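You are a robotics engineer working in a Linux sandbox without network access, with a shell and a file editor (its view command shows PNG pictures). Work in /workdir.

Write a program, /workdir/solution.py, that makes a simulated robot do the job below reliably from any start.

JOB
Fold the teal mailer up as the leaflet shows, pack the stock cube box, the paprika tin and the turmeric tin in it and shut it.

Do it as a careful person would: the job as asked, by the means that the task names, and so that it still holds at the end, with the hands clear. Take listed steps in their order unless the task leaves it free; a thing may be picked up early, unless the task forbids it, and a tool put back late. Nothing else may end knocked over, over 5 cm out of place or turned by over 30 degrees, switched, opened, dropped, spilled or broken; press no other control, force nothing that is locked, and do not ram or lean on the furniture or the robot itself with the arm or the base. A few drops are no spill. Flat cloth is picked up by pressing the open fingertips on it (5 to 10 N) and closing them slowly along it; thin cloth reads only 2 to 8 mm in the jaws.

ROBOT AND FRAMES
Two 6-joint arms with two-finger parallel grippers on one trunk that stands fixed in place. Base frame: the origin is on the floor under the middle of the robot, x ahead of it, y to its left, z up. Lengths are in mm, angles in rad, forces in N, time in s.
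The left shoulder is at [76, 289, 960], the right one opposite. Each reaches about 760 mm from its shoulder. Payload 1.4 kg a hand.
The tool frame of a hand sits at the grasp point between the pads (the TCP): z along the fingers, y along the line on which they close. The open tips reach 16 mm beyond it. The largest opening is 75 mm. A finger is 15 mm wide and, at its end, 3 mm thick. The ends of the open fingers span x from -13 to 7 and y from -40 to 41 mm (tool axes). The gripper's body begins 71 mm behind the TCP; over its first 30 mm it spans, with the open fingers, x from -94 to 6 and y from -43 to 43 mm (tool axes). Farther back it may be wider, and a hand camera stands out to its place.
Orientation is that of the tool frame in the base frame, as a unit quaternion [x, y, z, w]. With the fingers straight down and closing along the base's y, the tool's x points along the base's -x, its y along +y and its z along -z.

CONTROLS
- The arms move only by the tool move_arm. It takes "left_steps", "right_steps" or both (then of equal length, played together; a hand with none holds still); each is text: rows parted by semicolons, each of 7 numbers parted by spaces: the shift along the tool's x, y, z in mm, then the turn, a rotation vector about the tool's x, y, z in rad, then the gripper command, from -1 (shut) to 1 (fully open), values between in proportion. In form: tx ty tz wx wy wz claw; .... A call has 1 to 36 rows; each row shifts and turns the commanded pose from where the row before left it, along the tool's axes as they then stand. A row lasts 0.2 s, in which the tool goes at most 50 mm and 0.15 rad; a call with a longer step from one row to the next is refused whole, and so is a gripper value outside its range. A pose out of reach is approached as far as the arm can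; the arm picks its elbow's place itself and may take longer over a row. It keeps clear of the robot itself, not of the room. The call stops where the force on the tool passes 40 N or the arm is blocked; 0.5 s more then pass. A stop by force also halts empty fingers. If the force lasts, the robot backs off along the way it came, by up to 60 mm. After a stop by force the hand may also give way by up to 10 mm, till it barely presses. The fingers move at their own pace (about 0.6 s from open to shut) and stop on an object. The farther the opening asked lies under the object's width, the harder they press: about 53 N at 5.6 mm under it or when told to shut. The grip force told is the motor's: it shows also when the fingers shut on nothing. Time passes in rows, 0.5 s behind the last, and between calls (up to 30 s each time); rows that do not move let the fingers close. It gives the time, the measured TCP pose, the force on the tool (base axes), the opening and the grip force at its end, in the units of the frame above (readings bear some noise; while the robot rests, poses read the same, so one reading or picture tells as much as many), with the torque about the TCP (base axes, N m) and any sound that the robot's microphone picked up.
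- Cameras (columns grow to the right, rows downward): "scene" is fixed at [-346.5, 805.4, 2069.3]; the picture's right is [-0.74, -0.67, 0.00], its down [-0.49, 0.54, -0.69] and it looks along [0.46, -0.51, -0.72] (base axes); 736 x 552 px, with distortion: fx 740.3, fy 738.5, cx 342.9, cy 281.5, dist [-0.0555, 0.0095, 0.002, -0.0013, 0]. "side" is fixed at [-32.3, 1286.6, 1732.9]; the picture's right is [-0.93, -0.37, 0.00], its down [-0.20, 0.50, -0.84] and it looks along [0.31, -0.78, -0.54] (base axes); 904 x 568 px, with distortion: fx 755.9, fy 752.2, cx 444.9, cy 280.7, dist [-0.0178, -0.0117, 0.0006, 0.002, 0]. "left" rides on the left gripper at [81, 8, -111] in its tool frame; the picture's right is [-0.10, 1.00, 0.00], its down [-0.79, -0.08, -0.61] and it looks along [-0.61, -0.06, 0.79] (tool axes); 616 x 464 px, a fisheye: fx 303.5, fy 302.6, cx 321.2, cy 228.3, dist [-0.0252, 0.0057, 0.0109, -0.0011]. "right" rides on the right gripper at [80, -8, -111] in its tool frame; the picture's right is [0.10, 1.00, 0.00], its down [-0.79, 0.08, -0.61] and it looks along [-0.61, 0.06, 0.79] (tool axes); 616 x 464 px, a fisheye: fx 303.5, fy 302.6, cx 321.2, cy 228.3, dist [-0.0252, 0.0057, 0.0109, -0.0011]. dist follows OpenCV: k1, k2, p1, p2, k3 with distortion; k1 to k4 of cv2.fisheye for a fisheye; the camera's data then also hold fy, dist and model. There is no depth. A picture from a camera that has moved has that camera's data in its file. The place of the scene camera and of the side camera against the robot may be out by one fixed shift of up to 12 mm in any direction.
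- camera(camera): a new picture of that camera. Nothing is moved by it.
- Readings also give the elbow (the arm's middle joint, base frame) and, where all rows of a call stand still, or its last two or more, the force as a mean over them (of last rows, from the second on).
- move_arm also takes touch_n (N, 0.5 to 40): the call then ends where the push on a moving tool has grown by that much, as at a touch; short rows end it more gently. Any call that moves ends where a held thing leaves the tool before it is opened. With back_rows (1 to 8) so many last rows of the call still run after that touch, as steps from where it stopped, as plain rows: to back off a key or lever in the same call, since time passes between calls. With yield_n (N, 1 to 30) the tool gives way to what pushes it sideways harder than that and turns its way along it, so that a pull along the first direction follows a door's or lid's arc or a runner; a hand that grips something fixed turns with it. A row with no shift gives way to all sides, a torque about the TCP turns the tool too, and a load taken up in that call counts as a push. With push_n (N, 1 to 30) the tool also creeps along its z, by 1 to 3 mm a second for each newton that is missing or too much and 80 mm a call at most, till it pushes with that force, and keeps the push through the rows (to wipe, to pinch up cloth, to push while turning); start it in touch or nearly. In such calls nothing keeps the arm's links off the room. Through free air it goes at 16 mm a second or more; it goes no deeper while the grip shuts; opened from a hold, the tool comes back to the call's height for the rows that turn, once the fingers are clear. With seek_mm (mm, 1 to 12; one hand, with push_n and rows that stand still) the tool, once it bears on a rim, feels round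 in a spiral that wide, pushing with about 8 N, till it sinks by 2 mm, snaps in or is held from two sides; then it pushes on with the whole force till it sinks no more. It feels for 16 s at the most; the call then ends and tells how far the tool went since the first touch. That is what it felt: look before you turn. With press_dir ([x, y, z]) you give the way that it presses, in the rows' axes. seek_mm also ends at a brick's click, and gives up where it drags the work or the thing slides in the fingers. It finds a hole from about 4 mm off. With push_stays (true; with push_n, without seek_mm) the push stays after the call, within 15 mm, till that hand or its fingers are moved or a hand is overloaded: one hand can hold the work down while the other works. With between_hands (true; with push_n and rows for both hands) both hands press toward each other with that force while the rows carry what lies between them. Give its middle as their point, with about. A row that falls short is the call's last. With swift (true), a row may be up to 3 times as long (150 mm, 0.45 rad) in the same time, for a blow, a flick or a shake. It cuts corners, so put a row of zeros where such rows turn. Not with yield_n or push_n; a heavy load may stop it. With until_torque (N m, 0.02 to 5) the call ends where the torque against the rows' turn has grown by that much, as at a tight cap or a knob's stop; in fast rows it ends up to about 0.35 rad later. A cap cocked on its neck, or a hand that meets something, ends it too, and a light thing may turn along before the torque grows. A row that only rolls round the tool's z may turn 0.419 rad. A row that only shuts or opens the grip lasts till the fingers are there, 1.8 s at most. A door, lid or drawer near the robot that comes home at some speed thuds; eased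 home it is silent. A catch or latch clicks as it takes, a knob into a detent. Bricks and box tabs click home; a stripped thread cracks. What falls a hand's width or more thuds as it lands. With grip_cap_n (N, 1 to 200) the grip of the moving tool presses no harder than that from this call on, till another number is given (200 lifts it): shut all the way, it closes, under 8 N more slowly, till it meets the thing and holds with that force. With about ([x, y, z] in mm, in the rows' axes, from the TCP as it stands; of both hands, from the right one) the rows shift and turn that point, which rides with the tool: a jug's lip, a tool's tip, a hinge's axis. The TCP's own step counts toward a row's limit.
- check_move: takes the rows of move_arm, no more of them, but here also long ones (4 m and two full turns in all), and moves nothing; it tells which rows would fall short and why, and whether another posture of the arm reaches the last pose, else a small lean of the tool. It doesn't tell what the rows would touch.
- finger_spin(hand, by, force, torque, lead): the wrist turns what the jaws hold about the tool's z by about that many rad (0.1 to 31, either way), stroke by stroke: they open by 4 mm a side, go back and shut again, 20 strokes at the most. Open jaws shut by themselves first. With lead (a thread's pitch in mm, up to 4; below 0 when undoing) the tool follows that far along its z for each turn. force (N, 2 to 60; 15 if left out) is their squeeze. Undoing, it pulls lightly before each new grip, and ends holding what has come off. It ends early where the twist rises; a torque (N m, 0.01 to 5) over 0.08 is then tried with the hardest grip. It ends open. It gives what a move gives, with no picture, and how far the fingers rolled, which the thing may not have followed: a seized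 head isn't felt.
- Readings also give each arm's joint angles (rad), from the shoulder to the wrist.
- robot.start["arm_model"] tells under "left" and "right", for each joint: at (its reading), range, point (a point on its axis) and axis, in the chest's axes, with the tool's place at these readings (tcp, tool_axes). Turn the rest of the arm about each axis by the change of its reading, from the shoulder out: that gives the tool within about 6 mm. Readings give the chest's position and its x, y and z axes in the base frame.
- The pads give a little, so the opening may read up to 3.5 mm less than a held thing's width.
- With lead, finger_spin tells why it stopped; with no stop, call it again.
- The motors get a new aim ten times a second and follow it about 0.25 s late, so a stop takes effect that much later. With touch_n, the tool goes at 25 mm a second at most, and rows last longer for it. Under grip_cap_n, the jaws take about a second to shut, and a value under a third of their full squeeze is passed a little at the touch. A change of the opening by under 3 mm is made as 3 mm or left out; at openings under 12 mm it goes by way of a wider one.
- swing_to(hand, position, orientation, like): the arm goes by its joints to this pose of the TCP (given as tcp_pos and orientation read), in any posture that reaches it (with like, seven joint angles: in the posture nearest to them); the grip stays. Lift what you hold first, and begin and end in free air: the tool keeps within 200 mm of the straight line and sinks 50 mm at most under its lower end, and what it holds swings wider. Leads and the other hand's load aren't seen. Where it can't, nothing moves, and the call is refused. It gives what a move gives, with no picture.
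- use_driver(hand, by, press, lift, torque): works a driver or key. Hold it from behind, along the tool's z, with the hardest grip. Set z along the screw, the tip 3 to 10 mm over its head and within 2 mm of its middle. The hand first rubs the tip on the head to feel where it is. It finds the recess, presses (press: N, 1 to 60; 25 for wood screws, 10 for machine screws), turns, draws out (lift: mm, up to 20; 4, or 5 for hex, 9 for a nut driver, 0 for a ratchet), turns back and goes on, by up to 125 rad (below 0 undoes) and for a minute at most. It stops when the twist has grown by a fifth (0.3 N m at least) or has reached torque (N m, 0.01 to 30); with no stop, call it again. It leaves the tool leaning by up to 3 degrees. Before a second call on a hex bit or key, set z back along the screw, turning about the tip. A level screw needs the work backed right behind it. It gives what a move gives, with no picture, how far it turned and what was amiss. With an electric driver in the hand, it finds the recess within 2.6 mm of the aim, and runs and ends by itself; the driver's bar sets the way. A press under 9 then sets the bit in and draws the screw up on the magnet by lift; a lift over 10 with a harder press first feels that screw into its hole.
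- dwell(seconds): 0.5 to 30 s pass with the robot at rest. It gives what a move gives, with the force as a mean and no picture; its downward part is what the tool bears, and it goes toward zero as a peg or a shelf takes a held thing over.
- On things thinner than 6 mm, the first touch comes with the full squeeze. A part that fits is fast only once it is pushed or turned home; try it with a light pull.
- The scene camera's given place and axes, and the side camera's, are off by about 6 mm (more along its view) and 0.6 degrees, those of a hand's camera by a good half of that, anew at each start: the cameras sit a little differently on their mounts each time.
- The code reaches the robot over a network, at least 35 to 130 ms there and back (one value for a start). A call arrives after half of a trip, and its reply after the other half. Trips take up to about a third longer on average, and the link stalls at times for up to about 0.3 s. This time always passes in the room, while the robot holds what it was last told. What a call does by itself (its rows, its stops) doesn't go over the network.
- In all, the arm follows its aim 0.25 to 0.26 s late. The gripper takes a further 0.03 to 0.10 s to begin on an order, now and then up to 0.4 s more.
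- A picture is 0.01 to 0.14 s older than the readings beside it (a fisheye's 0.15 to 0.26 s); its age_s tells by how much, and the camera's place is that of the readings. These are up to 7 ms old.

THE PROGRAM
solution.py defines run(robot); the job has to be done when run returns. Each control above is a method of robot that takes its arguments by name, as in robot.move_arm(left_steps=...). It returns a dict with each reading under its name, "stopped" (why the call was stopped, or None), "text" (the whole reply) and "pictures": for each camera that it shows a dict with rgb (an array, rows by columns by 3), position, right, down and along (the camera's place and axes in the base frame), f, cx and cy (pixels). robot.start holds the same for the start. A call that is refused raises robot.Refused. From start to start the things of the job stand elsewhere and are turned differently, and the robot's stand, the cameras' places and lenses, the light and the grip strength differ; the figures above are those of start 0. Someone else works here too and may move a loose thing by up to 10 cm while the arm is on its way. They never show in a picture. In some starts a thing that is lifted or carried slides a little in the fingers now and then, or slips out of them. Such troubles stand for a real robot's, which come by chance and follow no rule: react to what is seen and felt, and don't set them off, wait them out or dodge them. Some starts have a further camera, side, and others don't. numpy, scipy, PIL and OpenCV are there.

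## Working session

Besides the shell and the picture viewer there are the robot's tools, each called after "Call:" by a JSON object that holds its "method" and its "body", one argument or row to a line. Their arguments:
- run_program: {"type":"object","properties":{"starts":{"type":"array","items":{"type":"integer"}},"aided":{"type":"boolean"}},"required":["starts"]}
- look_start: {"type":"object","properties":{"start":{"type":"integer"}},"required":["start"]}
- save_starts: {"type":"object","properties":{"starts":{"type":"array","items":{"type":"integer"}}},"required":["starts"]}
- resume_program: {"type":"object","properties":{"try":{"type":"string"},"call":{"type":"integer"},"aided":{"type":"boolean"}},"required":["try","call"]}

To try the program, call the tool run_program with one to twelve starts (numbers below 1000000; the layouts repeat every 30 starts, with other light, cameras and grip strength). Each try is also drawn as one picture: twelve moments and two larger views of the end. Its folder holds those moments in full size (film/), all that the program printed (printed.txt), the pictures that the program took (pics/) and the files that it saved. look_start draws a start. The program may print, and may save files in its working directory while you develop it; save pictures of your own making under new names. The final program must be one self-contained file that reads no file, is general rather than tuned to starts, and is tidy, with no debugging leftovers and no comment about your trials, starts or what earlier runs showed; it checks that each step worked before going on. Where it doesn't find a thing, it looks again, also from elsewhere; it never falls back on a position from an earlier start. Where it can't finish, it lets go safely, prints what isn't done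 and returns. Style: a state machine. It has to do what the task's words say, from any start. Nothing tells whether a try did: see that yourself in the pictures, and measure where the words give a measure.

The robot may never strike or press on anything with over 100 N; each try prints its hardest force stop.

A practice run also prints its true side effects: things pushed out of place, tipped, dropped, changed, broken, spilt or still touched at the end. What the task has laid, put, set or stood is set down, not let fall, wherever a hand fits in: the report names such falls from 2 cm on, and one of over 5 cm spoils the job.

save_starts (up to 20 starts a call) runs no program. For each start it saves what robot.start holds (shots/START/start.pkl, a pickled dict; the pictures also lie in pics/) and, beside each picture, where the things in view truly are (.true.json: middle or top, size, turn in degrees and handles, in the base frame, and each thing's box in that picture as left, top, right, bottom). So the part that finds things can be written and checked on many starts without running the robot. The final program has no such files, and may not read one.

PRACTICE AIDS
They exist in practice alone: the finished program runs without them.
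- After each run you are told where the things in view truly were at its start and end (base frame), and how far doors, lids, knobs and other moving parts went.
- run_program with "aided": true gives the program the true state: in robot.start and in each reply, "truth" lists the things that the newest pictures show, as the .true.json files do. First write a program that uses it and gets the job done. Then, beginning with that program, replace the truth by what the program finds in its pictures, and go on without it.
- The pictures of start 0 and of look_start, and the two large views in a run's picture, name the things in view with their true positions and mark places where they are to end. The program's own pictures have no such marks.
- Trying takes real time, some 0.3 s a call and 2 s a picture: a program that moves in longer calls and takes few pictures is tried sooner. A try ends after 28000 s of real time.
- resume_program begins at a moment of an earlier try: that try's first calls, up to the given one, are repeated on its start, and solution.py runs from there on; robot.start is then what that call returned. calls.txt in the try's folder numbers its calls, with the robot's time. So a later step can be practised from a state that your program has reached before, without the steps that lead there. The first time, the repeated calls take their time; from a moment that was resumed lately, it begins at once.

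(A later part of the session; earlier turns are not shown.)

```bash
cd /workdir && ls && wc -l src/*.py && cat mk.sh pr.sh off.py x_dev.py x_cal.py e.py
```

```text
e.py
g1.py
g2.py
g3.py
guard_data.pkl
guard_fit.pkl
lib.py
mk.sh
mont.py
off.py
old
parts.py
pics
pr.sh
rect.py
runs
shots
solution.py
src
start0
summ.py
top.py
x_cal.py
x_dev.py
x_pin2.py
x_pin3.py
x_pinch.py
x_util.py
  153 src/a_geom.py
  122 src/b_cam.py
  178 src/c_arm.py
   69 src/d_flat.py
   96 src/e_model.py
  186 src/f_room.py
  147 src/g_hands.py
  214 src/h_folds.py
   73 src/z_dev.py
 1238 total
#!/bin/bash
# mk.sh exp.py : experiment program = library + aids + experiment
cat src/[a-y]_*.py src/z_dev.py "$@" > solution.py
#!/bin/bash
# pr.sh [run] : compact print
d=$(ls -d runs/${1:-*}* | tail -1); sed -e 's/,741,/,/' -e 's/,t0)/)/' -e 's/\.\([0-9]\) / /g' -e 's/  */ /g' $d/printed.txt | cut -c1-${W:-175}
exec(open('lib.py').read());exec(open('src/z_dev.py').read());exec(open('x_dev.py').read())
import time
st=pickle.load(open('shots/11/start.pkl','rb'))
class R_: start=st
def offline(place,angles={},far=None):
    b=Body(R_);b.robot=None;j=Dev(b);j.mailer=Mailer(place).bent(angles);j.room.far=far or place[0]+300
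    for h in SIDE: b[h].aim=b[h].chain.solve(pose(DOWN,(270,450*SIDE[h],950)));b[h].width=0
    return j
def show(j,idx=None,out='/tmp/plan.png'):
    p,margin,M=j.plan;print({k:round(v) for k,v in p.items()},round(margin,1));explain(j.room,M)
    if idx: draw([M[i] for i in idx],out)
def show(j,idx=None,out='/tmp/plan.png'):
    M=j.moments;explain(j.room,M)
    if idx: draw([M[i] for i in idx],out)
def deep(j,op,seeds=3,tries=900):
    """search harder for each option of an op"""
    got=[];j.fold=lambda options,*a,**k:got.extend(options);op();del j.fold
    for hand,build,free in got:
        res=[]
        for seed in range(seeds):
            rng=np.random.default_rng(seed);f={k:(a+(rng.normal()*b*.8 if seed else 0),b*1.5) for k,(a,b) in free.items()}
            o=j.room.best;j.room.best=lambda b,f,o=o:o(b,f,tries);n=j.note;j.note=lambda t:res.append(t);j.plan([(hand,build,f)]);del j.room.best,j.note
            print(res[-1],flush=True)
class Fake:
    last={};n=0
    def dwell(s,seconds): return None
def fake(j):
    b=j.body;b.robot=Fake();b.hear=lambda r:None;b.reading={'stopped':None};j.quiet=True;b.rows=0
    for h in SIDE: a=b[h];a.q=a.aim.copy();a.sent=a.chain.forward(a.q)[0]
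    def play(rows,**o):
        worst=99
        for i in range(len(next(iter(rows.values())))):
            for h,path in rows.items():
                q,push,claw=path[i];a=b[h];a.sent=a.order(q,push);a.q=q+FLEX*a.torque;a.claw=claw;a.width=(claw+1)*37.5
            B=[j.room.standing(h)[1] for h in SIDE];worst=min(worst,gap_between(*B),*[gap_to_trunk(x)+4 for x in B]);b.rows+=1
        if worst<4: print('   GUARD',round(worst),list(rows))
        return True
    b.play=play;n=j.note;j.note=lambda t:print('  ',t) if t[:4] in('plan','pinc') else None
    return j
class Dev(Folds):
    slow=False
    def note(s,tag):
        if s.body.robot is None: return print('  ',tag)
        print('  ',tag,tline(s.body.robot.last),s.body.reading['stopped'] or '',*s.body.sounds);s.body.sounds.clear()
    def play(s,hand,steps,speed):
        if not s.slow: s.go({hand:steps},speed=speed);return s.note('moved')
        for k,st in enumerate(steps):
            s.go({hand:[st]},speed=speed);a=s.body[hand];I=inverse(s.mailer.frame)
            s.note(f"{k} tip{carry(I,st.tip(a.now))} off{I[:3,:3]@(st.tip(a.now)-st.tip())} w{a.width:.0f} F{I[:3,:3]@a.force}")
    def sync(s,cams=('left','right','scene','side')):
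        for c in cams:
            s.body.look(c);s.mailer=true_mailer(s.body.robot.last,s.mailer)
        print('STATE',mline(s.mailer))
    def save(s,name): checkpoint(name,s.body,place=s.mailer.place,angles=s.mailer.angles)
def resume(robot,path):
    b,d=restore(robot,path);j=Dev(b);j.mailer=Mailer(d['place'],d.get('angles'));j.room.far=700;return j
def guarded(j,f):
    try: f()
    except Trouble as e:
        print('TROUBLE',e);j.save('trouble');print(j.body.reading['text'][:0])
PARK={h:pose(DOWN,[270,400*SIDE[h],950]) for h in SIDE}
def quick_cal(robot):
    robot=Counted(robot);b=Body(robot);m=truth(robot.start)['teal mailer'];place=vec(*m['centre'][:2],m['yaw']+90);rng=np.random.default_rng(1)
    b.move({'right':PARK['right']},speed=240,by_joints=True);shots=[];M=frame_of(place)
    for h in SIDE:
        n=0;ms=[];s=SIDE[h];C=[]
        while len(C)<8:
            R=rz(rng.uniform(-70,70)-s*10+(20 if s<0 else 0))@ry(rng.uniform(-40,15))@rx(rng.uniform(-25,25))@DOWN
            T=pose(R,M[:3,3]+[rng.uniform(-60,90),rng.uniform(-120,120),rng.uniform(70,130)])
            if leeway(b[h].joints_for(T))>.12: C.append(T)
        while C:
            T=C.pop(np.argmin([np.abs(b[h].joints_for(T)-b[h].q).max() for T in C]))
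            b.move({h:[T,T]},speed=200,spin=.7,by_joints=True);v=b.look(h)
            cam,w,n=camera_over_blank(v,inverse(M)@v.pose);x=find_mount(v,MOUNTS[h])
            if x is not None: ms.append(x)
            if n>60: shots.append((v,cam,w))
        b[h].mount=MOUNTS[h]@nudge(np.median(ms,0))
        b.move({h:PARK[h]},speed=240,by_joints=True)
    p,rms=calibrate(b,shots,place);print('place',place,p,'rms',rms,len(shots))
    for h in SIDE: print(h,b[h].errors/ERROR_SIZE)
    return b,p
def run(robot):
    j=resume(robot,'035_start11/ck_wing.pkl');j.sync(['side'])
    def f():
        j.raise_back(['left']);j.rest('left');j.rest('right');j.sync();j.save('back')
        for k in range(3):
            h=j.pinch_up(['left'],'front',[(-59,35)],58,30,5);j.rest(h);j.sync(['side','left','right']);j.save('set')
            if j.mailer.angles['front']>10: break
        for k in range(2):
            j.raise_front();j.rest('left');j.rest('right');j.sync();j.save(f'front{k}')
            if j.mailer.angles['front']>80: break
    guarded(j,f)
```

```bash
cd /workdir && cat src/a_geom.py src/c_arm.py src/e_model.py
```

```text
from itertools import product

import numpy as np
import cv2
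from scipy.ndimage import map_coordinates
from scipy.optimize import least_squares
from scipy.spatial import ConvexHull
from scipy.spatial.transform import Rotation


# ---------------------------------------------------------------- geometry

def vec(*values):
    return np.array(values, float)


def unit(v):
    return np.asarray(v, float) / np.linalg.norm(v)


def turn(rotvec):
    return cv2.Rodrigues(np.asarray(rotvec, float))[0]


def rotvec(R):
    return Rotation.from_matrix(R).as_rotvec()


def rx(degrees):
    return turn([np.radians(degrees), 0, 0])


def ry(degrees):
    return turn([0, np.radians(degrees), 0])


def rz(degrees):
    return turn([0, 0, np.radians(degrees)])


def pose(R=None, p=(0, 0, 0)):
    T = np.eye(4)
    if R is not None:
        T[:3, :3] = R
    T[:3, 3] = p
    return T


def nudge(x):
    """The pose made of a shift x[:3] and a rotation vector x[3:6]."""
    return pose(turn(x[3:6]), x[:3])


def inverse(T):
    return pose(T[:3, :3].T, -T[:3, :3].T @ T[:3, 3])


def carry(T, points):
    return np.asarray(points, float) @ T[:3, :3].T + T[:3, 3]


def blend(A, B, t):
    w = rotvec(A[:3, :3].T @ B[:3, :3])
    return pose(A[:3, :3] @ turn(w * t), A[:3, 3] * (1 - t) + B[:3, 3] * t)


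def apart(A, B):
    """Distance in mm and angle in rad between two poses."""
    cosine = (np.trace(A[:3, :3].T @ B[:3, :3]) - 1) / 2
    return np.linalg.norm(A[:3, 3] - B[:3, 3]), np.arccos(np.clip(cosine, -1, 1))


def sind(degrees):
    return np.sin(np.radians(degrees))


def cosd(degrees):
    return np.cos(np.radians(degrees))


# ---------------------------------------------------------------- kinematics

SIDE = {'left': 1, 'right': -1}
OTHER = {'left': 'right', 'right': 'left'}
DOWN = np.diag([-1.0, 1.0, -1.0])
TIP = vec(0, 0, 16)
LIMITS = np.array([[-2.583, 3.019], [-1.536, 2.059], [0.42, 3.054],
                   [-1.536, 1.536], [0.035, 3.107], [-2.059, 2.059]])


class Chain:
    """One arm as built: joint axes with all joints at zero, and both ways of solving it."""

    def __init__(self, side):
        y = 300.0 * side
        self.side = side
        self.shoulder = vec(60, y, 960)
        self.points = np.array([[60, y, 919], [80, y, 960], [80, y, 1224],
                                [20, y, 1469], [20, y, 1543], [20, y, 1543]])
        self.axes = np.array([[0, 0, -side], [0, 1, 0], [0, 1, 0],
                              [0, 1, 0], [-side, 0, 0], [0, 1, 0]], float)
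        self.tool = pose(np.array([[1, 0, 0], [0, 0, -side], [0, side, 0]]),
                         [64, y - 166.3 * side, 1543])

    def links(self, q):
        """How each link has moved from where it is with all joints at zero."""
        T, moved = np.eye(4), []
        for p, a, angle in zip(self.points, self.axes, q):
            R = turn(a * angle)
            T = T @ pose(R, p - R @ p)
            moved.append(T)
        return np.array(moved)

    def forward(self, q):
        """The tool's pose, and a point on each joint's axis with its direction."""
        moved = self.links(q)
        R = moved[:, :3, :3]
        return (moved[5] @ self.tool, (R @ self.points[..., None])[..., 0] + moved[:, :3, 3],
                (R @ self.axes[..., None])[..., 0])

    def solve(self, T):
        """Joint angles for a tool pose; beyond reach the elbow comes out past its limit."""
        x, z, upper, lower = T[:3, 0], T[:3, 2], 264.0, 252.24
        wrist = T[:3, 3] - 44 * x - 166.3 * z - self.shoulder
        heading = np.arctan2(wrist[1], wrist[0])
        out = vec(np.cos(heading), np.sin(heading), 0)
        lean = np.arccos(np.clip(-self.side * (z[1] * out[0] - z[0] * out[1]), -1, 1))
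        pitch = np.arctan2(z @ out, z[2]) % (2 * np.pi)
        r, h = wrist @ out - 20 - 74 * np.sin(pitch), wrist[2] - 74 * np.cos(pitch)
        cosine = (r * r + h * h - upper ** 2 - lower ** 2) / (2 * upper * lower)
        bend = np.arccos(max(cosine, -1)) if cosine <= 1 else 1 - cosine
        lift = np.arctan2(r, h) - np.arctan2(lower * np.sin(bend), upper + lower * np.cos(bend))
        elbow = bend + np.arctan2(60, 245)
        level = out * np.cos(pitch) - vec(0, 0, np.sin(pitch))
        roll = -self.side * np.arctan2(-T[:3, 1] @ level, level @ x)
        return vec(-self.side * heading, lift, elbow, pitch - lift - elbow, lean, roll)

    def load(self, q):
        """Roughly the torque of the arm's own weight on each joint, in N m."""
        T, points, axes = self.forward(q)
        masses = ((1, (points[1] + points[2]) / 2, 1.2), (2, (points[2] + points[3]) / 2, 0.9),
                  (3, points[4], 0.8), (5, carry(T, (-34, 0, -96)), 0.75))
        torque = np.zeros(6)
        for last, at, kg in masses:
            arm = at - points[:last + 1]
            a = axes[:last + 1]
            torque[:last + 1] += 0.00981 * kg * (a[:, 1] * arm[:, 0] - a[:, 0] * arm[:, 1])
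        return torque


def leeway(q):
    """How far the nearest joint is from its limit, in rad."""
    return min((q - LIMITS[:, 0]).min(), (LIMITS[:, 1] - q).min())


# ---------------------------------------------------------------- arms

FRICTION = np.radians([0.22, 0.72, 0.42, 0.30, 0.38, 0.32])
STIFFNESS = vec(80, 80, 80, 40, 15, 15)
FLEX = np.radians([0.04, 0.04, 0.04, 0.3, 0.6, 0.6])
ERROR_SIZE = np.r_[np.radians([1.0, 1.5, 1.5, 3, 3, 5]), [4, 4, 4], np.radians([0.5, 0.5, 0.5]),
                   np.radians([0.01, 0.1, 0.2, 0.4, 0.4, 0.1]), np.radians([0.08] * 6)]


class Trouble(Exception):
    """A step did not work out."""


class Arm:
    """One arm with its calibration. Poses are true poses; joint angles are the motors' readings."""

    def __init__(self, hand, reading):
        self.hand = hand
        self.chain = Chain(SIDE[hand])
        self.errors = np.zeros(len(ERROR_SIZE))
        self.mount = MOUNTS[hand]
        self.note(reading)
        self.rebase()
        self.claw = float(np.clip(self.width / 37.5 - 1, -1, 1))

    def note(self, reading):
        self.read = pose(Rotation.from_quat(reading[self.hand + '_orientation']).as_matrix(),
                         reading[self.hand + '_tcp_pos'])
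        self.q = np.delete(reading[self.hand + '_joint angles'], 2)
        self.width = reading[self.hand + '_gripper_width']
        self.force = vec(*reading[self.hand + '_ft_force'])

    def rebase(self):
        """Take the place where the arm stands for its command."""
        self.sent, self.aim = self.read, self.q.copy()
        self.lead, self.push, self.torque = np.zeros(6), np.zeros(4), np.zeros(6)

    def strain(self):
        """On which side of its play each joint lies, from -1 to 1."""
        return np.clip((self.chain.solve(self.sent) - self.q - self.torque / STIFFNESS) / (0.5 * FRICTION), -1, 1)

    def stand(self, errors):
        return pose(p=self.chain.shoulder) @ nudge(errors[6:12]) @ pose(p=-self.chain.shoulder)

    def true_pose(self, q, strain, errors=None, load=None):
        e = self.errors if errors is None else errors
        load = self.chain.load(q) if load is None else load
        return self.stand(e) @ self.chain.forward(q + e[:6] + e[12:18] * load + e[18:] * strain)[0]

    def joints_for(self, T, sag=True):
        e = self.errors
        q = self.chain.solve(inverse(self.stand(e)) @ T) - e[:6]
        return q - e[12:18] * self.chain.load(q) if sag else q

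    def torques(self, q, push):
        T, points, axes = self.chain.forward(q)
        return np.cross(axes, carry(T, TIP + (0, push[3], 0)) - points) @ push[:3] / 1000

    @property
    def now(self):
        return self.true_pose(self.q - FLEX * self.torque, self.strain())

    @property
    def meant(self):
        return self.true_pose(self.aim, np.zeros(6))

    def order(self, q, push):
        """The pose to command so that the joints come to q while the fingertips push with a force."""
        self.lead = np.clip(self.lead + (q - self.aim) / np.radians(0.12), -1, 1)
        self.aim, self.push = q, push
        self.torque = self.torques(q, push)
        return self.chain.forward(q + (FRICTION - self.errors[18:]) * self.lead + self.torque * (1 / STIFFNESS + FLEX))[0]


class Step:
    """A waypoint: a tool pose, the force that the fingertips exert there, and the opening in mm."""

    def __init__(self, T, push=(0, 0, 0), width=None, offset=0.0, speed=None):
        self.T, self.push, self.width, self.speed = T, vec(*push, offset), width, speed

    def changed(self, shift=0.0, force=0.0):
        return Step(pose(self.T[:3, :3], self.T[:3, 3] + shift), self.push[:3] + force, self.width, self.push[3], self.speed)

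    def towards(self, other, t):
        push = self.push + t * (other.push - self.push)
        return Step(blend(self.T, other.T, t), push[:3], self.width + t * (other.width - self.width), push[3], other.speed)

    def tip(self, T=None):
        return carry(self.T if T is None else T, TIP + (0, self.push[3], 0))


class Body:
    """Both arms, moved along paths of true poses."""

    def __init__(self, robot):
        self.robot = robot
        self.reading = robot.start
        self.arms = {hand: Arm(hand, robot.start) for hand in SIDE}
        self.sounds = []

    def __getitem__(self, hand):
        return self.arms[hand]

    def hear(self, reading):
        self.reading = reading
        for arm in self.arms.values():
            arm.note(reading)
        self.sounds += [line for line in reading['text'].split('\n') if 'sound' in line or 'heard' in line]

    def play(self, rows, **options):
        """Play rows of (joints, push, claw) for each hand; False if the robot stopped the move."""
        orders = {}
        for hand, path in rows.items():
            orders[hand] = [(self[hand].order(q, push), claw) for q, push, claw in path]
        fine = {hand: [] for hand in rows}
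        last = {hand: self[hand].sent for hand in rows}
        for i in range(len(next(iter(orders.values())))):
            gaps = [apart(last[hand], orders[hand][i][0]) for hand in rows]
            parts = int(max(max(mm / 48, rad / 0.145) for mm, rad in gaps)) + 1
            for hand in rows:
                T, claw = orders[hand][i]
                fine[hand] += [(blend(last[hand], T, (k + 1) / parts), claw) for k in range(parts)]
                last[hand] = T
        for first in range(0, len(next(iter(fine.values()))), 36):
            steps = {}
            for hand, path in fine.items():
                arm, text = self[hand], []
                for T, claw in path[first:first + 36]:
                    D = inverse(arm.sent) @ T
                    text.append(' '.join(f'{v:.5f}' for v in (*D[:3, 3], *rotvec(D[:3, :3]), claw)))
                    arm.sent, arm.claw = T, claw
                steps[hand + '_steps'] = ';'.join(text)
            self.hear(self.robot.move_arm(**steps, **options))
            short = [line for line in self.reading['text'].split('\n') if 'out of reach' in line]
            if self.reading['stopped'] or short:
                for hand in rows:
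                    self[hand].rebase()
                if short:
                    raise Trouble(short[0])
                return False
        return True

    def move(self, paths, speed=90, spin=0.6, by_joints=False, **options):
        """Take hands through lists of waypoints, in step with each other."""
        paths = {hand: [s if isinstance(s, Step) else Step(s) for s in (p if isinstance(p, list) else [p])]
                 for hand, p in paths.items()}
        rows = {hand: [] for hand in paths}
        last = {hand: (self[hand].meant, self[hand].aim, self[hand].push, self[hand].claw) for hand in paths}
        for i in range(max(map(len, paths.values()))):
            goals = {hand: path[min(i, len(path) - 1)] for hand, path in paths.items()}
            count = 1
            for hand, goal in goals.items():
                mm, rad = apart(last[hand][0], goal.T)
                newton = np.linalg.norm((goal.push - last[hand][2])[:3])
                pace = goal.speed or speed
                count = max(count, int(np.ceil(max((mm + newton) / pace, rad / spin, newton / 15) / 0.2)))
            for hand, goal in goals.items():
                T, q, push, claw = last[hand]
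                end = self[hand].joints_for(goal.T)
                shut = claw if goal.width is None else float(np.clip(goal.width / 37.5 - 1, -1, 1))
                for t in np.arange(1, count + 1) / count:
                    joints = q + (end - q) * t if by_joints else self[hand].joints_for(blend(T, goal.T, t))
                    if leeway(joints) < min(0.0, leeway(q)):
                        raise Trouble(f'the {hand} hand cannot reach {np.round(goal.T[:3, 3])}')
                    rows[hand].append((joints, push + (goal.push - push) * t, claw + (shut - claw) * t))
                last[hand] = (goal.T, end, goal.push, shut)
        return self.play(rows, **options)

    def look(self, camera):
        view = View(self.robot.camera(camera=camera)['pictures'][camera])
        view.name = camera
        if camera in SIDE:
            arm = self[camera]
            view.q, view.strain, view.width = arm.q.copy(), arm.strain(), arm.width
            view.pose = arm.now @ arm.mount
        return view


# ---------------------------------------------------------------- the mailer

def mirror(points):
    return [(u, -v) for u, v in points[::-1]]


def cut_panels():
    """Name: parent, hinge and outline of each panel in the flat blank (u to the lid, v to the left)."""
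    panels = {}

    def add(name, parent, origin, heading, outline):
        panels[name] = (parent, pose(rz(heading), (*origin, 1.5)), np.array(outline, float))

    for name, parent, u, half in (
            ('floor', None, 0, [(-59, 98.2), (59, 98.2)]),
            ('front', 'floor', -59, [(-107, 3), (-110, 7), (-117, 10), (-117, 95), (-59, 95)]),
            ('back', 'floor', 59, [(59, 95), (117, 95)]),
            ('lid', 'back', 117, [(117, 88), (231.5, 88)]),
            ('flap', 'lid', 231.5, [(231.5, 83), (265, 83), (277, 77), (283, 63)])):
        add(name, parent, (u, 0), 180 * (u < 0), half + mirror(half))
    ear = [(64, 95), (64, 148), (66, 150), (99, 150), (112, 127), (114.5, 95)]
    for name, parent, v, outline in (
            ('front ear', 'front', 95, [(-u, v) for u, v in ear[::-1]]),
            ('back ear', 'back', 95, ear),
            ('outer', 'floor', 98.2, [(-60, 98.2), (-60, 156.3), (60, 156.3), (60, 98.2)]),
            ('top', 'outer', 156.3, [(-57, 156.3), (-56, 163.2), (56, 163.2), (57, 156.3)]),
            ('inner', 'top', 163.2, [(-56, 163.2), (-53, 219), (53, 219), (56, 163.2)]),
            ('wing', 'lid', 87, [(121, 87), (125, 101), (135, 114), (150, 126), (167, 136), (207, 136), (224, 87)])):
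        for hand, s in SIDE.items():
            add(f'{hand} {name}', parent if parent in panels else f'{hand} {parent}', (0, s * v), 90 * s,
                outline if s > 0 else mirror(outline))
    return panels


PANELS = cut_panels()


def rim(outline, spacing):
    """Points round an outline, with the direction of the edge at each."""
    points, along = [], []
    for a, b in zip(outline, np.roll(outline, -1, 0)):
        count = int(np.ceil(np.linalg.norm(b - a) / spacing))
        points += list(a + np.arange(count)[:, None] / count * (b - a))
        along += [unit(b - a)] * count
    return np.array(points), np.array(along)


def cover(outline, height):
    """Points on an outline and spread over its inside."""
    low, high = outline.min(0), outline.max(0)
    grid = [(u, v) for u in np.arange(low[0] + 9, high[0], 13) for v in np.arange(low[1] + 9, high[1], 13)
            if cv2.pointPolygonTest(outline.astype(np.float32), (float(u), float(v)), True) > 4]
    points = np.vstack([rim(outline, 6)[0], np.reshape(grid, (-1, 2))])
    return np.c_[points, np.full(len(points), height)]


COVERS = {name: cover(panel[2], 1.5) for name, panel in PANELS.items()}


class Mailer:
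    """Where the mailer is (x, y, yaw in degrees) and how far each panel is folded."""

    def __init__(self, place, angles=None, yielding=()):
        self.place, self.yielding = vec(*place), yielding
        self.angles = dict(angles or dict.fromkeys(PANELS, 0.0))
        self.frame = frame_of(self.place)
        self.folds, self.points = {None: self.frame}, None

    def bent(self, changes, yielding=()):
        """The same mailer with other angles; yielding panels are ones that a finger may push aside."""
        return Mailer(self.place, {**self.angles, **changes}, yielding)

    def fold(self, name):
        """The pose that takes a panel from the flat blank to where it is in the room."""
        if name not in self.folds:
            parent, hinge, _ = PANELS[name]
            self.folds[name] = self.fold(parent) @ hinge @ pose(ry(-self.angles[name])) @ inverse(hinge)
        return self.folds[name]

    def spot(self, name, u, v, w=0.0):
        """A point of a panel: w is 0 on its outer face and 3 on its inner face."""
        return carry(self.fold(name), (u, v, w))

    def inward(self, name):
        return self.fold(name)[:3, 2]

    def way(self, u, v, w):
        return self.frame[:3, :3] @ vec(u, v, w)

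    def cloud(self):
        if self.points is None:
            self.points = np.vstack([carry(self.fold(name), COVERS[name]) for name in PANELS
                                     if name not in self.yielding])
        return self.points
```

```bash
cd /workdir && cat src/f_room.py src/g_hands.py
```

```text
# ---------------------------------------------------------------- keeping clear

def block(xs, ys, zs):
    return [(x, y, z) for x in xs for y in ys for z in zs]


def faces(corners):
    return np.unique(ConvexHull(corners).equations.round(4), axis=0)


FINGERTIP = np.array(block((-5, 6), (0, 3), (16,)), float)
FINGER = np.vstack([FINGERTIP, block((-33, 6), (0, 10), (-21,)), block((-75, 6), (0, 26), (-62, -71))])
PALM = np.array(block((-94, 6), (0, 43), (-56, -101)), float)
CAMERA = np.array(block((74, 102), (0, 20), (-95, -138)) + block((0,), (0, 8), (-117, -130)), float)
SOLIDS = [faces(FINGER), faces(PALM * (1, 2, 1) - (0, 43, 0)), faces(np.vstack([CAMERA, CAMERA * (1, -1, 1)]))]
FINGER_BALLS = np.array([(4, 1, 18, 5), (5, 10, -21, 5), (-33, 10, -17, 5), (-4, 27, -62, 5),
                         (-62, 17, -47, 6), (-93, 18, -58, 5)], float)
HAND_BALLS = np.array([(x, s * y, z, r) for s in (-1, 1) for x, y, z, r in
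                       ((1, 38, -80, 4), (-93, 32, -79, 7), (-40, 42, -89, 6), (-22, 12, -86, 26), (-66, 12, -86, 26))]
                      + [(90, 0, -126, 18), (86, 0, -102, 9), (48, 0, -123, 9), (17, 0, -124, 8),
                         (-45, 0, -122, 32), (-45, 0, -157, 32)], float)
WRIST_BALLS = np.array([(17, 7, 1538, 41), (-46, 1, 1541, 36), (13, 0, 1482, 47)], float)
FOREARM_BALLS = np.array([(15, -6, 1467, 44), (31, -3, 1422, 28), (28, 0, 1390, 30), (28, 0, 1360, 31),
                          (33, -10, 1310, 34), (38, -30, 1266, 40)], float)
UPPER_BALLS = np.array([(80, 0, 960, 48), (78, 0, 1011, 48), (80, 4, 1075, 48), (86, 4, 1132, 47), (75, 28, 1237, 88)], float)
RADII = np.concatenate([b[:, 3] for b in (UPPER_BALLS, FINGER_BALLS, FINGER_BALLS, HAND_BALLS, WRIST_BALLS, FOREARM_BALLS)])
TRUNK_FRONT, TRUNK_HIGH = 161.0, 867.0
CLEARANCE = vec(2, 8, 14, 14, 14, 14, 14, 8)


def balls(chain, q, width):
    """Centres of the balls that stand for an arm and its hand."""
    moved, s = chain.links(q), chain.side
    finger = FINGER_BALLS[:, :3] + (0, width / 2, 0)
    return np.vstack([carry(moved[1], (UPPER_BALLS[:, :3] + (0, 300, 0)) * (1, s, 1)),
                      carry(moved[5] @ chain.tool, np.vstack([finger, finger * (1, -1, 1), HAND_BALLS[:, :3]])),
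                      carry(moved[3], (WRIST_BALLS[:, :3] + (0, 300, 0)) * (1, s, 1)),
                      carry(moved[2], (FOREARM_BALLS[:, :3] + (0, 300, 0)) * (1, s, 1))])


def gap_between(a, b):
    return (np.sqrt(((a[:, None] - b[None]) ** 2).sum(2)) - RADII[:, None] - RADII[None]).min()


def gap_to_points(T, width, points, ease):
    """The hand's distance from points; near the fingertips, which are meant to touch, it counts as more."""
    P = (points - T[:3, 3]) @ T[:3, :3]
    P = P[(np.abs(P[:, 1]) < 85) & (np.abs(P[:, 0]) < 125) & (P[:, 2] < 40) & (P[:, 2] > -165)]
    if not len(P):
        return 25.0
    Q = np.c_[P[:, 0], np.abs(P[:, 1]) - width / 2, P[:, 2]]
    gaps = [(X @ F[:, :3].T + F[:, 3]).max(1) for X, F in zip((Q, P, P), SOLIDS)]
    gaps[0] += np.maximum(0, ease * (1 - np.linalg.norm(Q - TIP, axis=1) / 32))
    return min(g.min() for g in gaps)


def gap_to_trunk(centres):
    x, z = centres[:, 0] - TRUNK_FRONT, centres[:, 2] - TRUNK_HIGH
    return (np.hypot(np.maximum(x, 0), np.maximum(z, 0)) + np.minimum(np.maximum(x, z), 0) - RADII).min() - 4


def gap_to_table(T, width):
    corners = np.vstack([FINGER[4:] + (0, width / 2, 0), PALM, CAMERA])
    return (corners[:, [0, 2]] @ T[2, [0, 2]] - np.abs(corners[:, 1] * T[2, 1])).min() + T[2, 3] - TABLE


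class Room:
    """What the arms have to keep clear of."""

    def __init__(self, body):
        self.body = body
        self.far = 900.0
        self.things = np.zeros((0, 3))

    def gaps(self, hand, T, width, mailer, ease=20.0, q=None):
        """Margins in mm (joint limits, trunk, leaflet, table, mailer, goods), and the arm's balls."""
        arm = self.body[hand]
        q = arm.chain.solve(T) - arm.errors[:6] if q is None else q
        centres = balls(arm.chain, q, width)
        x, z = centres[:, 0], centres[:, 2]
        cloud = mailer.cloud()
        tall = cloud[::3][cloud[::3, 2] > TABLE + 45]
        card = gap_to_points(T, width, cloud, ease) - 1.5
        if len(tall):
            card = min(card, (np.sqrt(((centres[-11:, None] - tall) ** 2).sum(2)).min(1) - RADII[-11:]).min())
        return vec(120 * leeway(q), gap_to_trunk(centres), (self.far + 0.4 * (z - TABLE) - x - RADII).min() + 5,
                   gap_to_table(T, width), card, gap_to_points(T, width, self.things, 4.0)), centres

    def ordered(self, hand, step):
        """The arm's balls at the pose that is commanded for a step, which is what the robot's own guard goes by."""
        arm = self.body[hand]
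        q = arm.joints_for(step.T, False)
        return balls(arm.chain, q + arm.torques(q, step.push) * (1 / STIFFNESS + FLEX), step.width)

    def standing(self, hand):
        """The balls of an arm at rest: where it is, and where it is commanded to be."""
        arm = self.body[hand]
        return balls(arm.chain, arm.aim, arm.width), balls(arm.chain, arm.chain.solve(arm.sent), arm.width)

    def margins(self, moments):
        """Margins of moments, each a mailer and the steps that one hand or both are at."""
        out, known = [], {}
        for mailer, steps in moments:
            centres, orders = {}, {}
            for hand in SIDE:
                if hand in steps:
                    step = steps[hand]
                    gaps, centres[hand] = self.gaps(hand, step.T, step.width, mailer)
                    if id(step) not in known:
                        known[id(step)] = self.ordered(hand, step)
                    orders[hand] = known[id(step)]
                    gaps[1] = min(gaps[1], gap_to_trunk(orders[hand]))
                    out += list(gaps)
                else:
                    if hand not in known:
                        known[hand] = self.standing(hand)
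                    centres[hand], orders[hand] = known[hand]
            out.append(min(gap_between(*centres.values()), gap_between(*orders.values())) - 8)
        return np.array(out)

    def best(self, build, free, tries=350):
        """Choose free values, given as (usual, spread), so that the moments built from them keep clear."""
        usual, spread = np.array(list(free.values()), float).T
        rng = np.random.default_rng(0)

        def cost(x):
            margins = self.margins(build(dict(zip(free, usual + spread * x))))
            tight = np.maximum(0, 14 - margins) / 7
            return (tight ** 2).sum() / 4 + tight.max() ** 3 + 0.25 * (x ** 2).sum() + (x ** 4).sum() / 4, margins.min()
        x, size = np.zeros(len(free)), 0.4
        least, margin = cost(x)
        for done in range(tries):
            if margin > 10 - 8 * done / tries and done > tries / 10:
                break
            trial = x + size * rng.normal(size=len(x)) * (rng.random(len(x)) < 0.5)
            value, gap = cost(trial)
            if value < least:
                x, least, margin, size = trial, value, gap, min(0.7, size * 1.4)
            else:
                size = max(0.06, size * 0.96)
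        return dict(zip(free, usual + spread * x)), margin

    def route(self, hand, goal, width, mailer):
        """Poses by which a hand gets to a goal, moving by its joints: trees grow from both ends till they meet."""
        arm, other, rng = self.body[hand], self.standing(OTHER[hand]), np.random.default_rng(0)
        widths, ends = {round(width), round(arm.width)}, (arm.aim, arm.joints_for(goal))

        def placed(q):
            return arm.true_pose(q, np.zeros(6))

        def margin(q):
            found = [self.gaps(hand, placed(q), w, mailer, 0.0, q) for w in widths]
            return np.min([np.r_[gaps, [gap_between(centres, them) - 6 for them in other]] for gaps, centres in found], 0)
        at_ends = [margin(q) - 2 for q in ends]

        def reach(a, b):
            count = 1 + int(np.abs(b - a).max() / 0.05)
            for k in range(count):
                q = a + (b - a) * (k + 1) / count
                eased = [least + 30 * max(0, np.abs(q - end).max() - 0.5) for end, least in zip(ends, at_ends)]
                if any(margin(q) < np.min([CLEARANCE, *eased], 0)):
                    return k / count
            return 1.0
        trees, path = ([[ends[0]]], [[ends[1]]]), list(ends) if reach(*ends) == 1 else None
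        for attempt in range(0 if path else 900):
            k = attempt % 2
            branch = trees[k][int(len(trees[k]) * rng.random() ** 0.6)]
            T = placed(branch[-1])
            R = between(T[:3, :3], placed(ends[1 - k])[:3, :3], rng.uniform(-0.5, 0.6))
            q = arm.joints_for(pose(R, T[:3, 3] + rng.normal(size=3) * 70 + (0, 40 * SIDE[hand], 40)))
            q = branch[-1] + reach(branch[-1], q) * (q - branch[-1])
            if np.abs(q - branch[-1]).max() > 0.08:
                trees[k].append(branch + [q])
                near = min(trees[1 - k], key=lambda way: np.linalg.norm(way[-1] - q))
                if reach(q, near[-1]) == 1:
                    path = (branch + [q] + near[::-1])[::1 - 2 * k]
                    break
        if path is None:
            raise Trouble(f'no clear way for the {hand} hand')
        vias, i = [], 0
        while i < len(path) - 1:
            i = next(n for n in range(len(path) - 1, i, -1) if n == i + 1 or reach(path[i], path[n]) == 1)
            vias.append(placed(path[i]))
        return vias[:-1] + [goal]


# ---------------------------------------------------------------- working with the hands

UP = vec(0, 0, 1)
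LEVEL = vec(1, 1, 0)
HOLDING = 16.0
GRIP = 25.0


def attitude(mailer, heading, back, left):
    """A hand that points down, is turned by a heading and then leans to the mailer's back and left."""
    return mailer.frame[:3, :3] @ turn(np.radians([-left, back, 0])) @ rz(heading) @ DOWN


def between(A, B, t):
    return blend(pose(A), pose(B), float(np.clip(t, 0, 1)))[:3, :3]


def touching(R, point, towards, width=0.0, finger=0):
    """The pose in which the shut tips, or the tip of one finger (+1 or -1), bear on a point from a direction."""
    corners = FINGERTIP + (0, width / 2, 0)
    corners = (corners * (1, finger, 1) if finger else np.vstack([corners, corners * (1, -1, 1)])) @ R.T
    middle = corners.mean(0)
    return pose(R, point - middle - towards * ((corners - middle) @ towards).max())


def capped(v, size):
    return v * min(1.0, size / (np.linalg.norm(v) + 1e-9))


def shifted(T, by):
    return pose(p=by) @ T


def drawn_back(T, mm):
    return T @ pose(p=(0, 0, -mm))


class Hands:
    """Planned moves of the two hands round the mailer."""

    def __init__(self, body):
        self.body, self.room, self.mailer = body, Room(body), None

    def go(self, paths, **options):
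        if not self.body.move(paths, **options):
            raise Trouble('a hand met something: ' + self.body.reading['stopped'])

    def follow(self, hand, vias, width):
        self.go({hand: [Step(T, width=width) for T in vias]}, speed=200, spin=0.7, by_joints=True, grip_cap_n=GRIP)

    def travel(self, hand, goal, width):
        vias = self.room.route(hand, goal, width, self.mailer)
        self.follow(hand, vias, width)
        return vias

    def rest(self, hand):
        s, (x, y, _) = SIDE[hand], self.mailer.place
        place = vec(290, s * max(s * y + 250, 200), 930)
        return self.travel(hand, pose(rz(-45 * s) @ ry(-5) @ DOWN, place), 0.0)

    def holding(self, p, u, v):
        """Steps that bring the shut tips down on the floor: above it, just over it, and pressing."""
        m = self.mailer
        R = attitude(m, p['hold heading'], p['hold back'], p['hold left'])
        T = touching(R, m.spot('floor', u, v, 3.0), -UP)
        return [Step(shifted(drawn_back(T, 50), 8 * UP), width=0.0), Step(shifted(T, 4 * UP), width=0.0, speed=70),
                Step(T, -HOLDING * UP, width=0.0, speed=25)]

    def plan(self, options):
        """Of several ways to fold, each a hand, a builder of paths and its free values, the one that keeps clearest."""
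        found = []
        for hand, build, free in options:
            def moments(p):
                down, inward, bearing, alone, outward = build(p)
                path, other = inward + bearing + outward, OTHER[hand]
                return ([(m, {hand: step, other: down[2 * (0 < k < len(path) - 1)]}) for k, (m, step) in enumerate(path)]
                        + [(m, {hand: step}) for m, step in alone])
            p, margin = self.room.best(moments, free)
            found.append((margin, hand, build(p), p, moments(p)))
            if margin > 6:
                break
        margin, hand, paths, p, self.moments = max(found, key=lambda way: way[0])
        self.note(f'plan {hand} {margin:.1f} ' + ' '.join(f'{k}={v:.0f}' for k, v in p.items()))
        return hand, paths

    def fold(self, options, seconds):
        """One hand holds the floor down; the other goes in, bears on the card, dwells and comes out.
        For a last stretch that the bearing hand does alone, the holding hand steps out of the card's way."""
        hand, (down, inward, bearing, alone, outward) = self.plan(options)
        if self.body.robot is None:
            return
        other = OTHER[hand]
        self.travel(other, down[0].T, 0.0)
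        self.travel(hand, inward[0][1].T, inward[0][1].width)
        self.go({other: down[1:]})
        self.play(hand, [step for _, step in inward[1:]], 50)
        slid, reached = self.bear(hand, [step for _, step in inward[-1:] + bearing], down[2])
        down, alone = [step.changed(slid) for step in down], [step.changed(slid) for _, step in alone]
        if reached < len(bearing) - 1.5:
            way_in = (inward[:1] + bearing)[int(reached)::-1]
            alone, outward = [], [(m, Step(step.T, width=step.width)) for m, step in way_in]
        if alone:
            self.mailer = Mailer(self.mailer.place + slid, bearing[-1][0].angles)
            self.go({hand: alone[0]})
            self.go({other: down[1::-1]})
            self.note('let go')
            vias = self.rest(other)
            self.bear(hand, alone)
        self.body.hear(self.body.robot.dwell(seconds=seconds))
        self.note('held')
        if alone:
            self.bear(hand, [step.changed(force=-0.7 * step.push[:3]) for step in alone[::-1]])
            self.follow(other, vias[-2::-1] + [down[0].T], 0.0)
            self.go({other: down[1:]})
            self.note('back')
        self.go({hand: [step.changed(slid) for _, step in outward], other: down[2]}, speed=70)
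        self.go({other: down[1::-1]})
        self.mailer = Mailer(outward[-1][0].place + slid, outward[-1][0].angles)

    def bear(self, hand, steps, hold=None):
        """Follow steps against the card's spring, pushing harder where the hand lags. Gives how far the mailer slid and the hand got."""
        arm, holder, last = self.body[hand], self.body[OTHER[hand]], len(steps) - 1
        pin, slid, extra, done, way = hold and hold.tip(holder.now), np.zeros(3), np.zeros(3), 0.0, None
        for _ in range(last + 6):
            aim = min(done + 1, last)
            k = min(int(aim - 1e-6), last - 1)
            stride = steps[k + 1].tip() - steps[k].tip()
            extra, way = extra if way is None else turn(np.cross(way, unit(stride))) @ extra, unit(stride)
            step = steps[k].towards(steps[k + 1], aim - k).changed(slid, extra)
            counter = capped(-0.7 * step.push[:3] * LEVEL - 0.3 * slid, 0.4 * HOLDING)
            self.go({hand: step, OTHER[hand]: hold.changed(force=counter)} if hold else {hand: step}, speed=60)
            moved = (hold.tip(holder.now) - pin) * LEVEL if hold else slid
            lag, slid = step.tip() - step.tip(arm.now) + moved - slid, moved
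            self.note(f'{aim:.1f} lag {lag @ way:.0f} {np.round(self.mailer.frame[:3, :3].T @ lag)} push {self.mailer.frame[:3, :3].T @ step.push[:3]} slid {np.round(slid[:2])} w{arm.width:.0f}/{step.width:.0f}')
            done = aim - np.clip((lag @ way - 4) / np.linalg.norm(stride), 0, 0.8)
            extra = capped(0.85 * extra + 0.13 * lag, 7.0)
            if aim == last and lag @ way < 3:
                break
        return slid, done

    def play(self, hand, steps, speed):
        self.go({hand: steps}, speed=speed)

    def note(self, tag):
        pass
```

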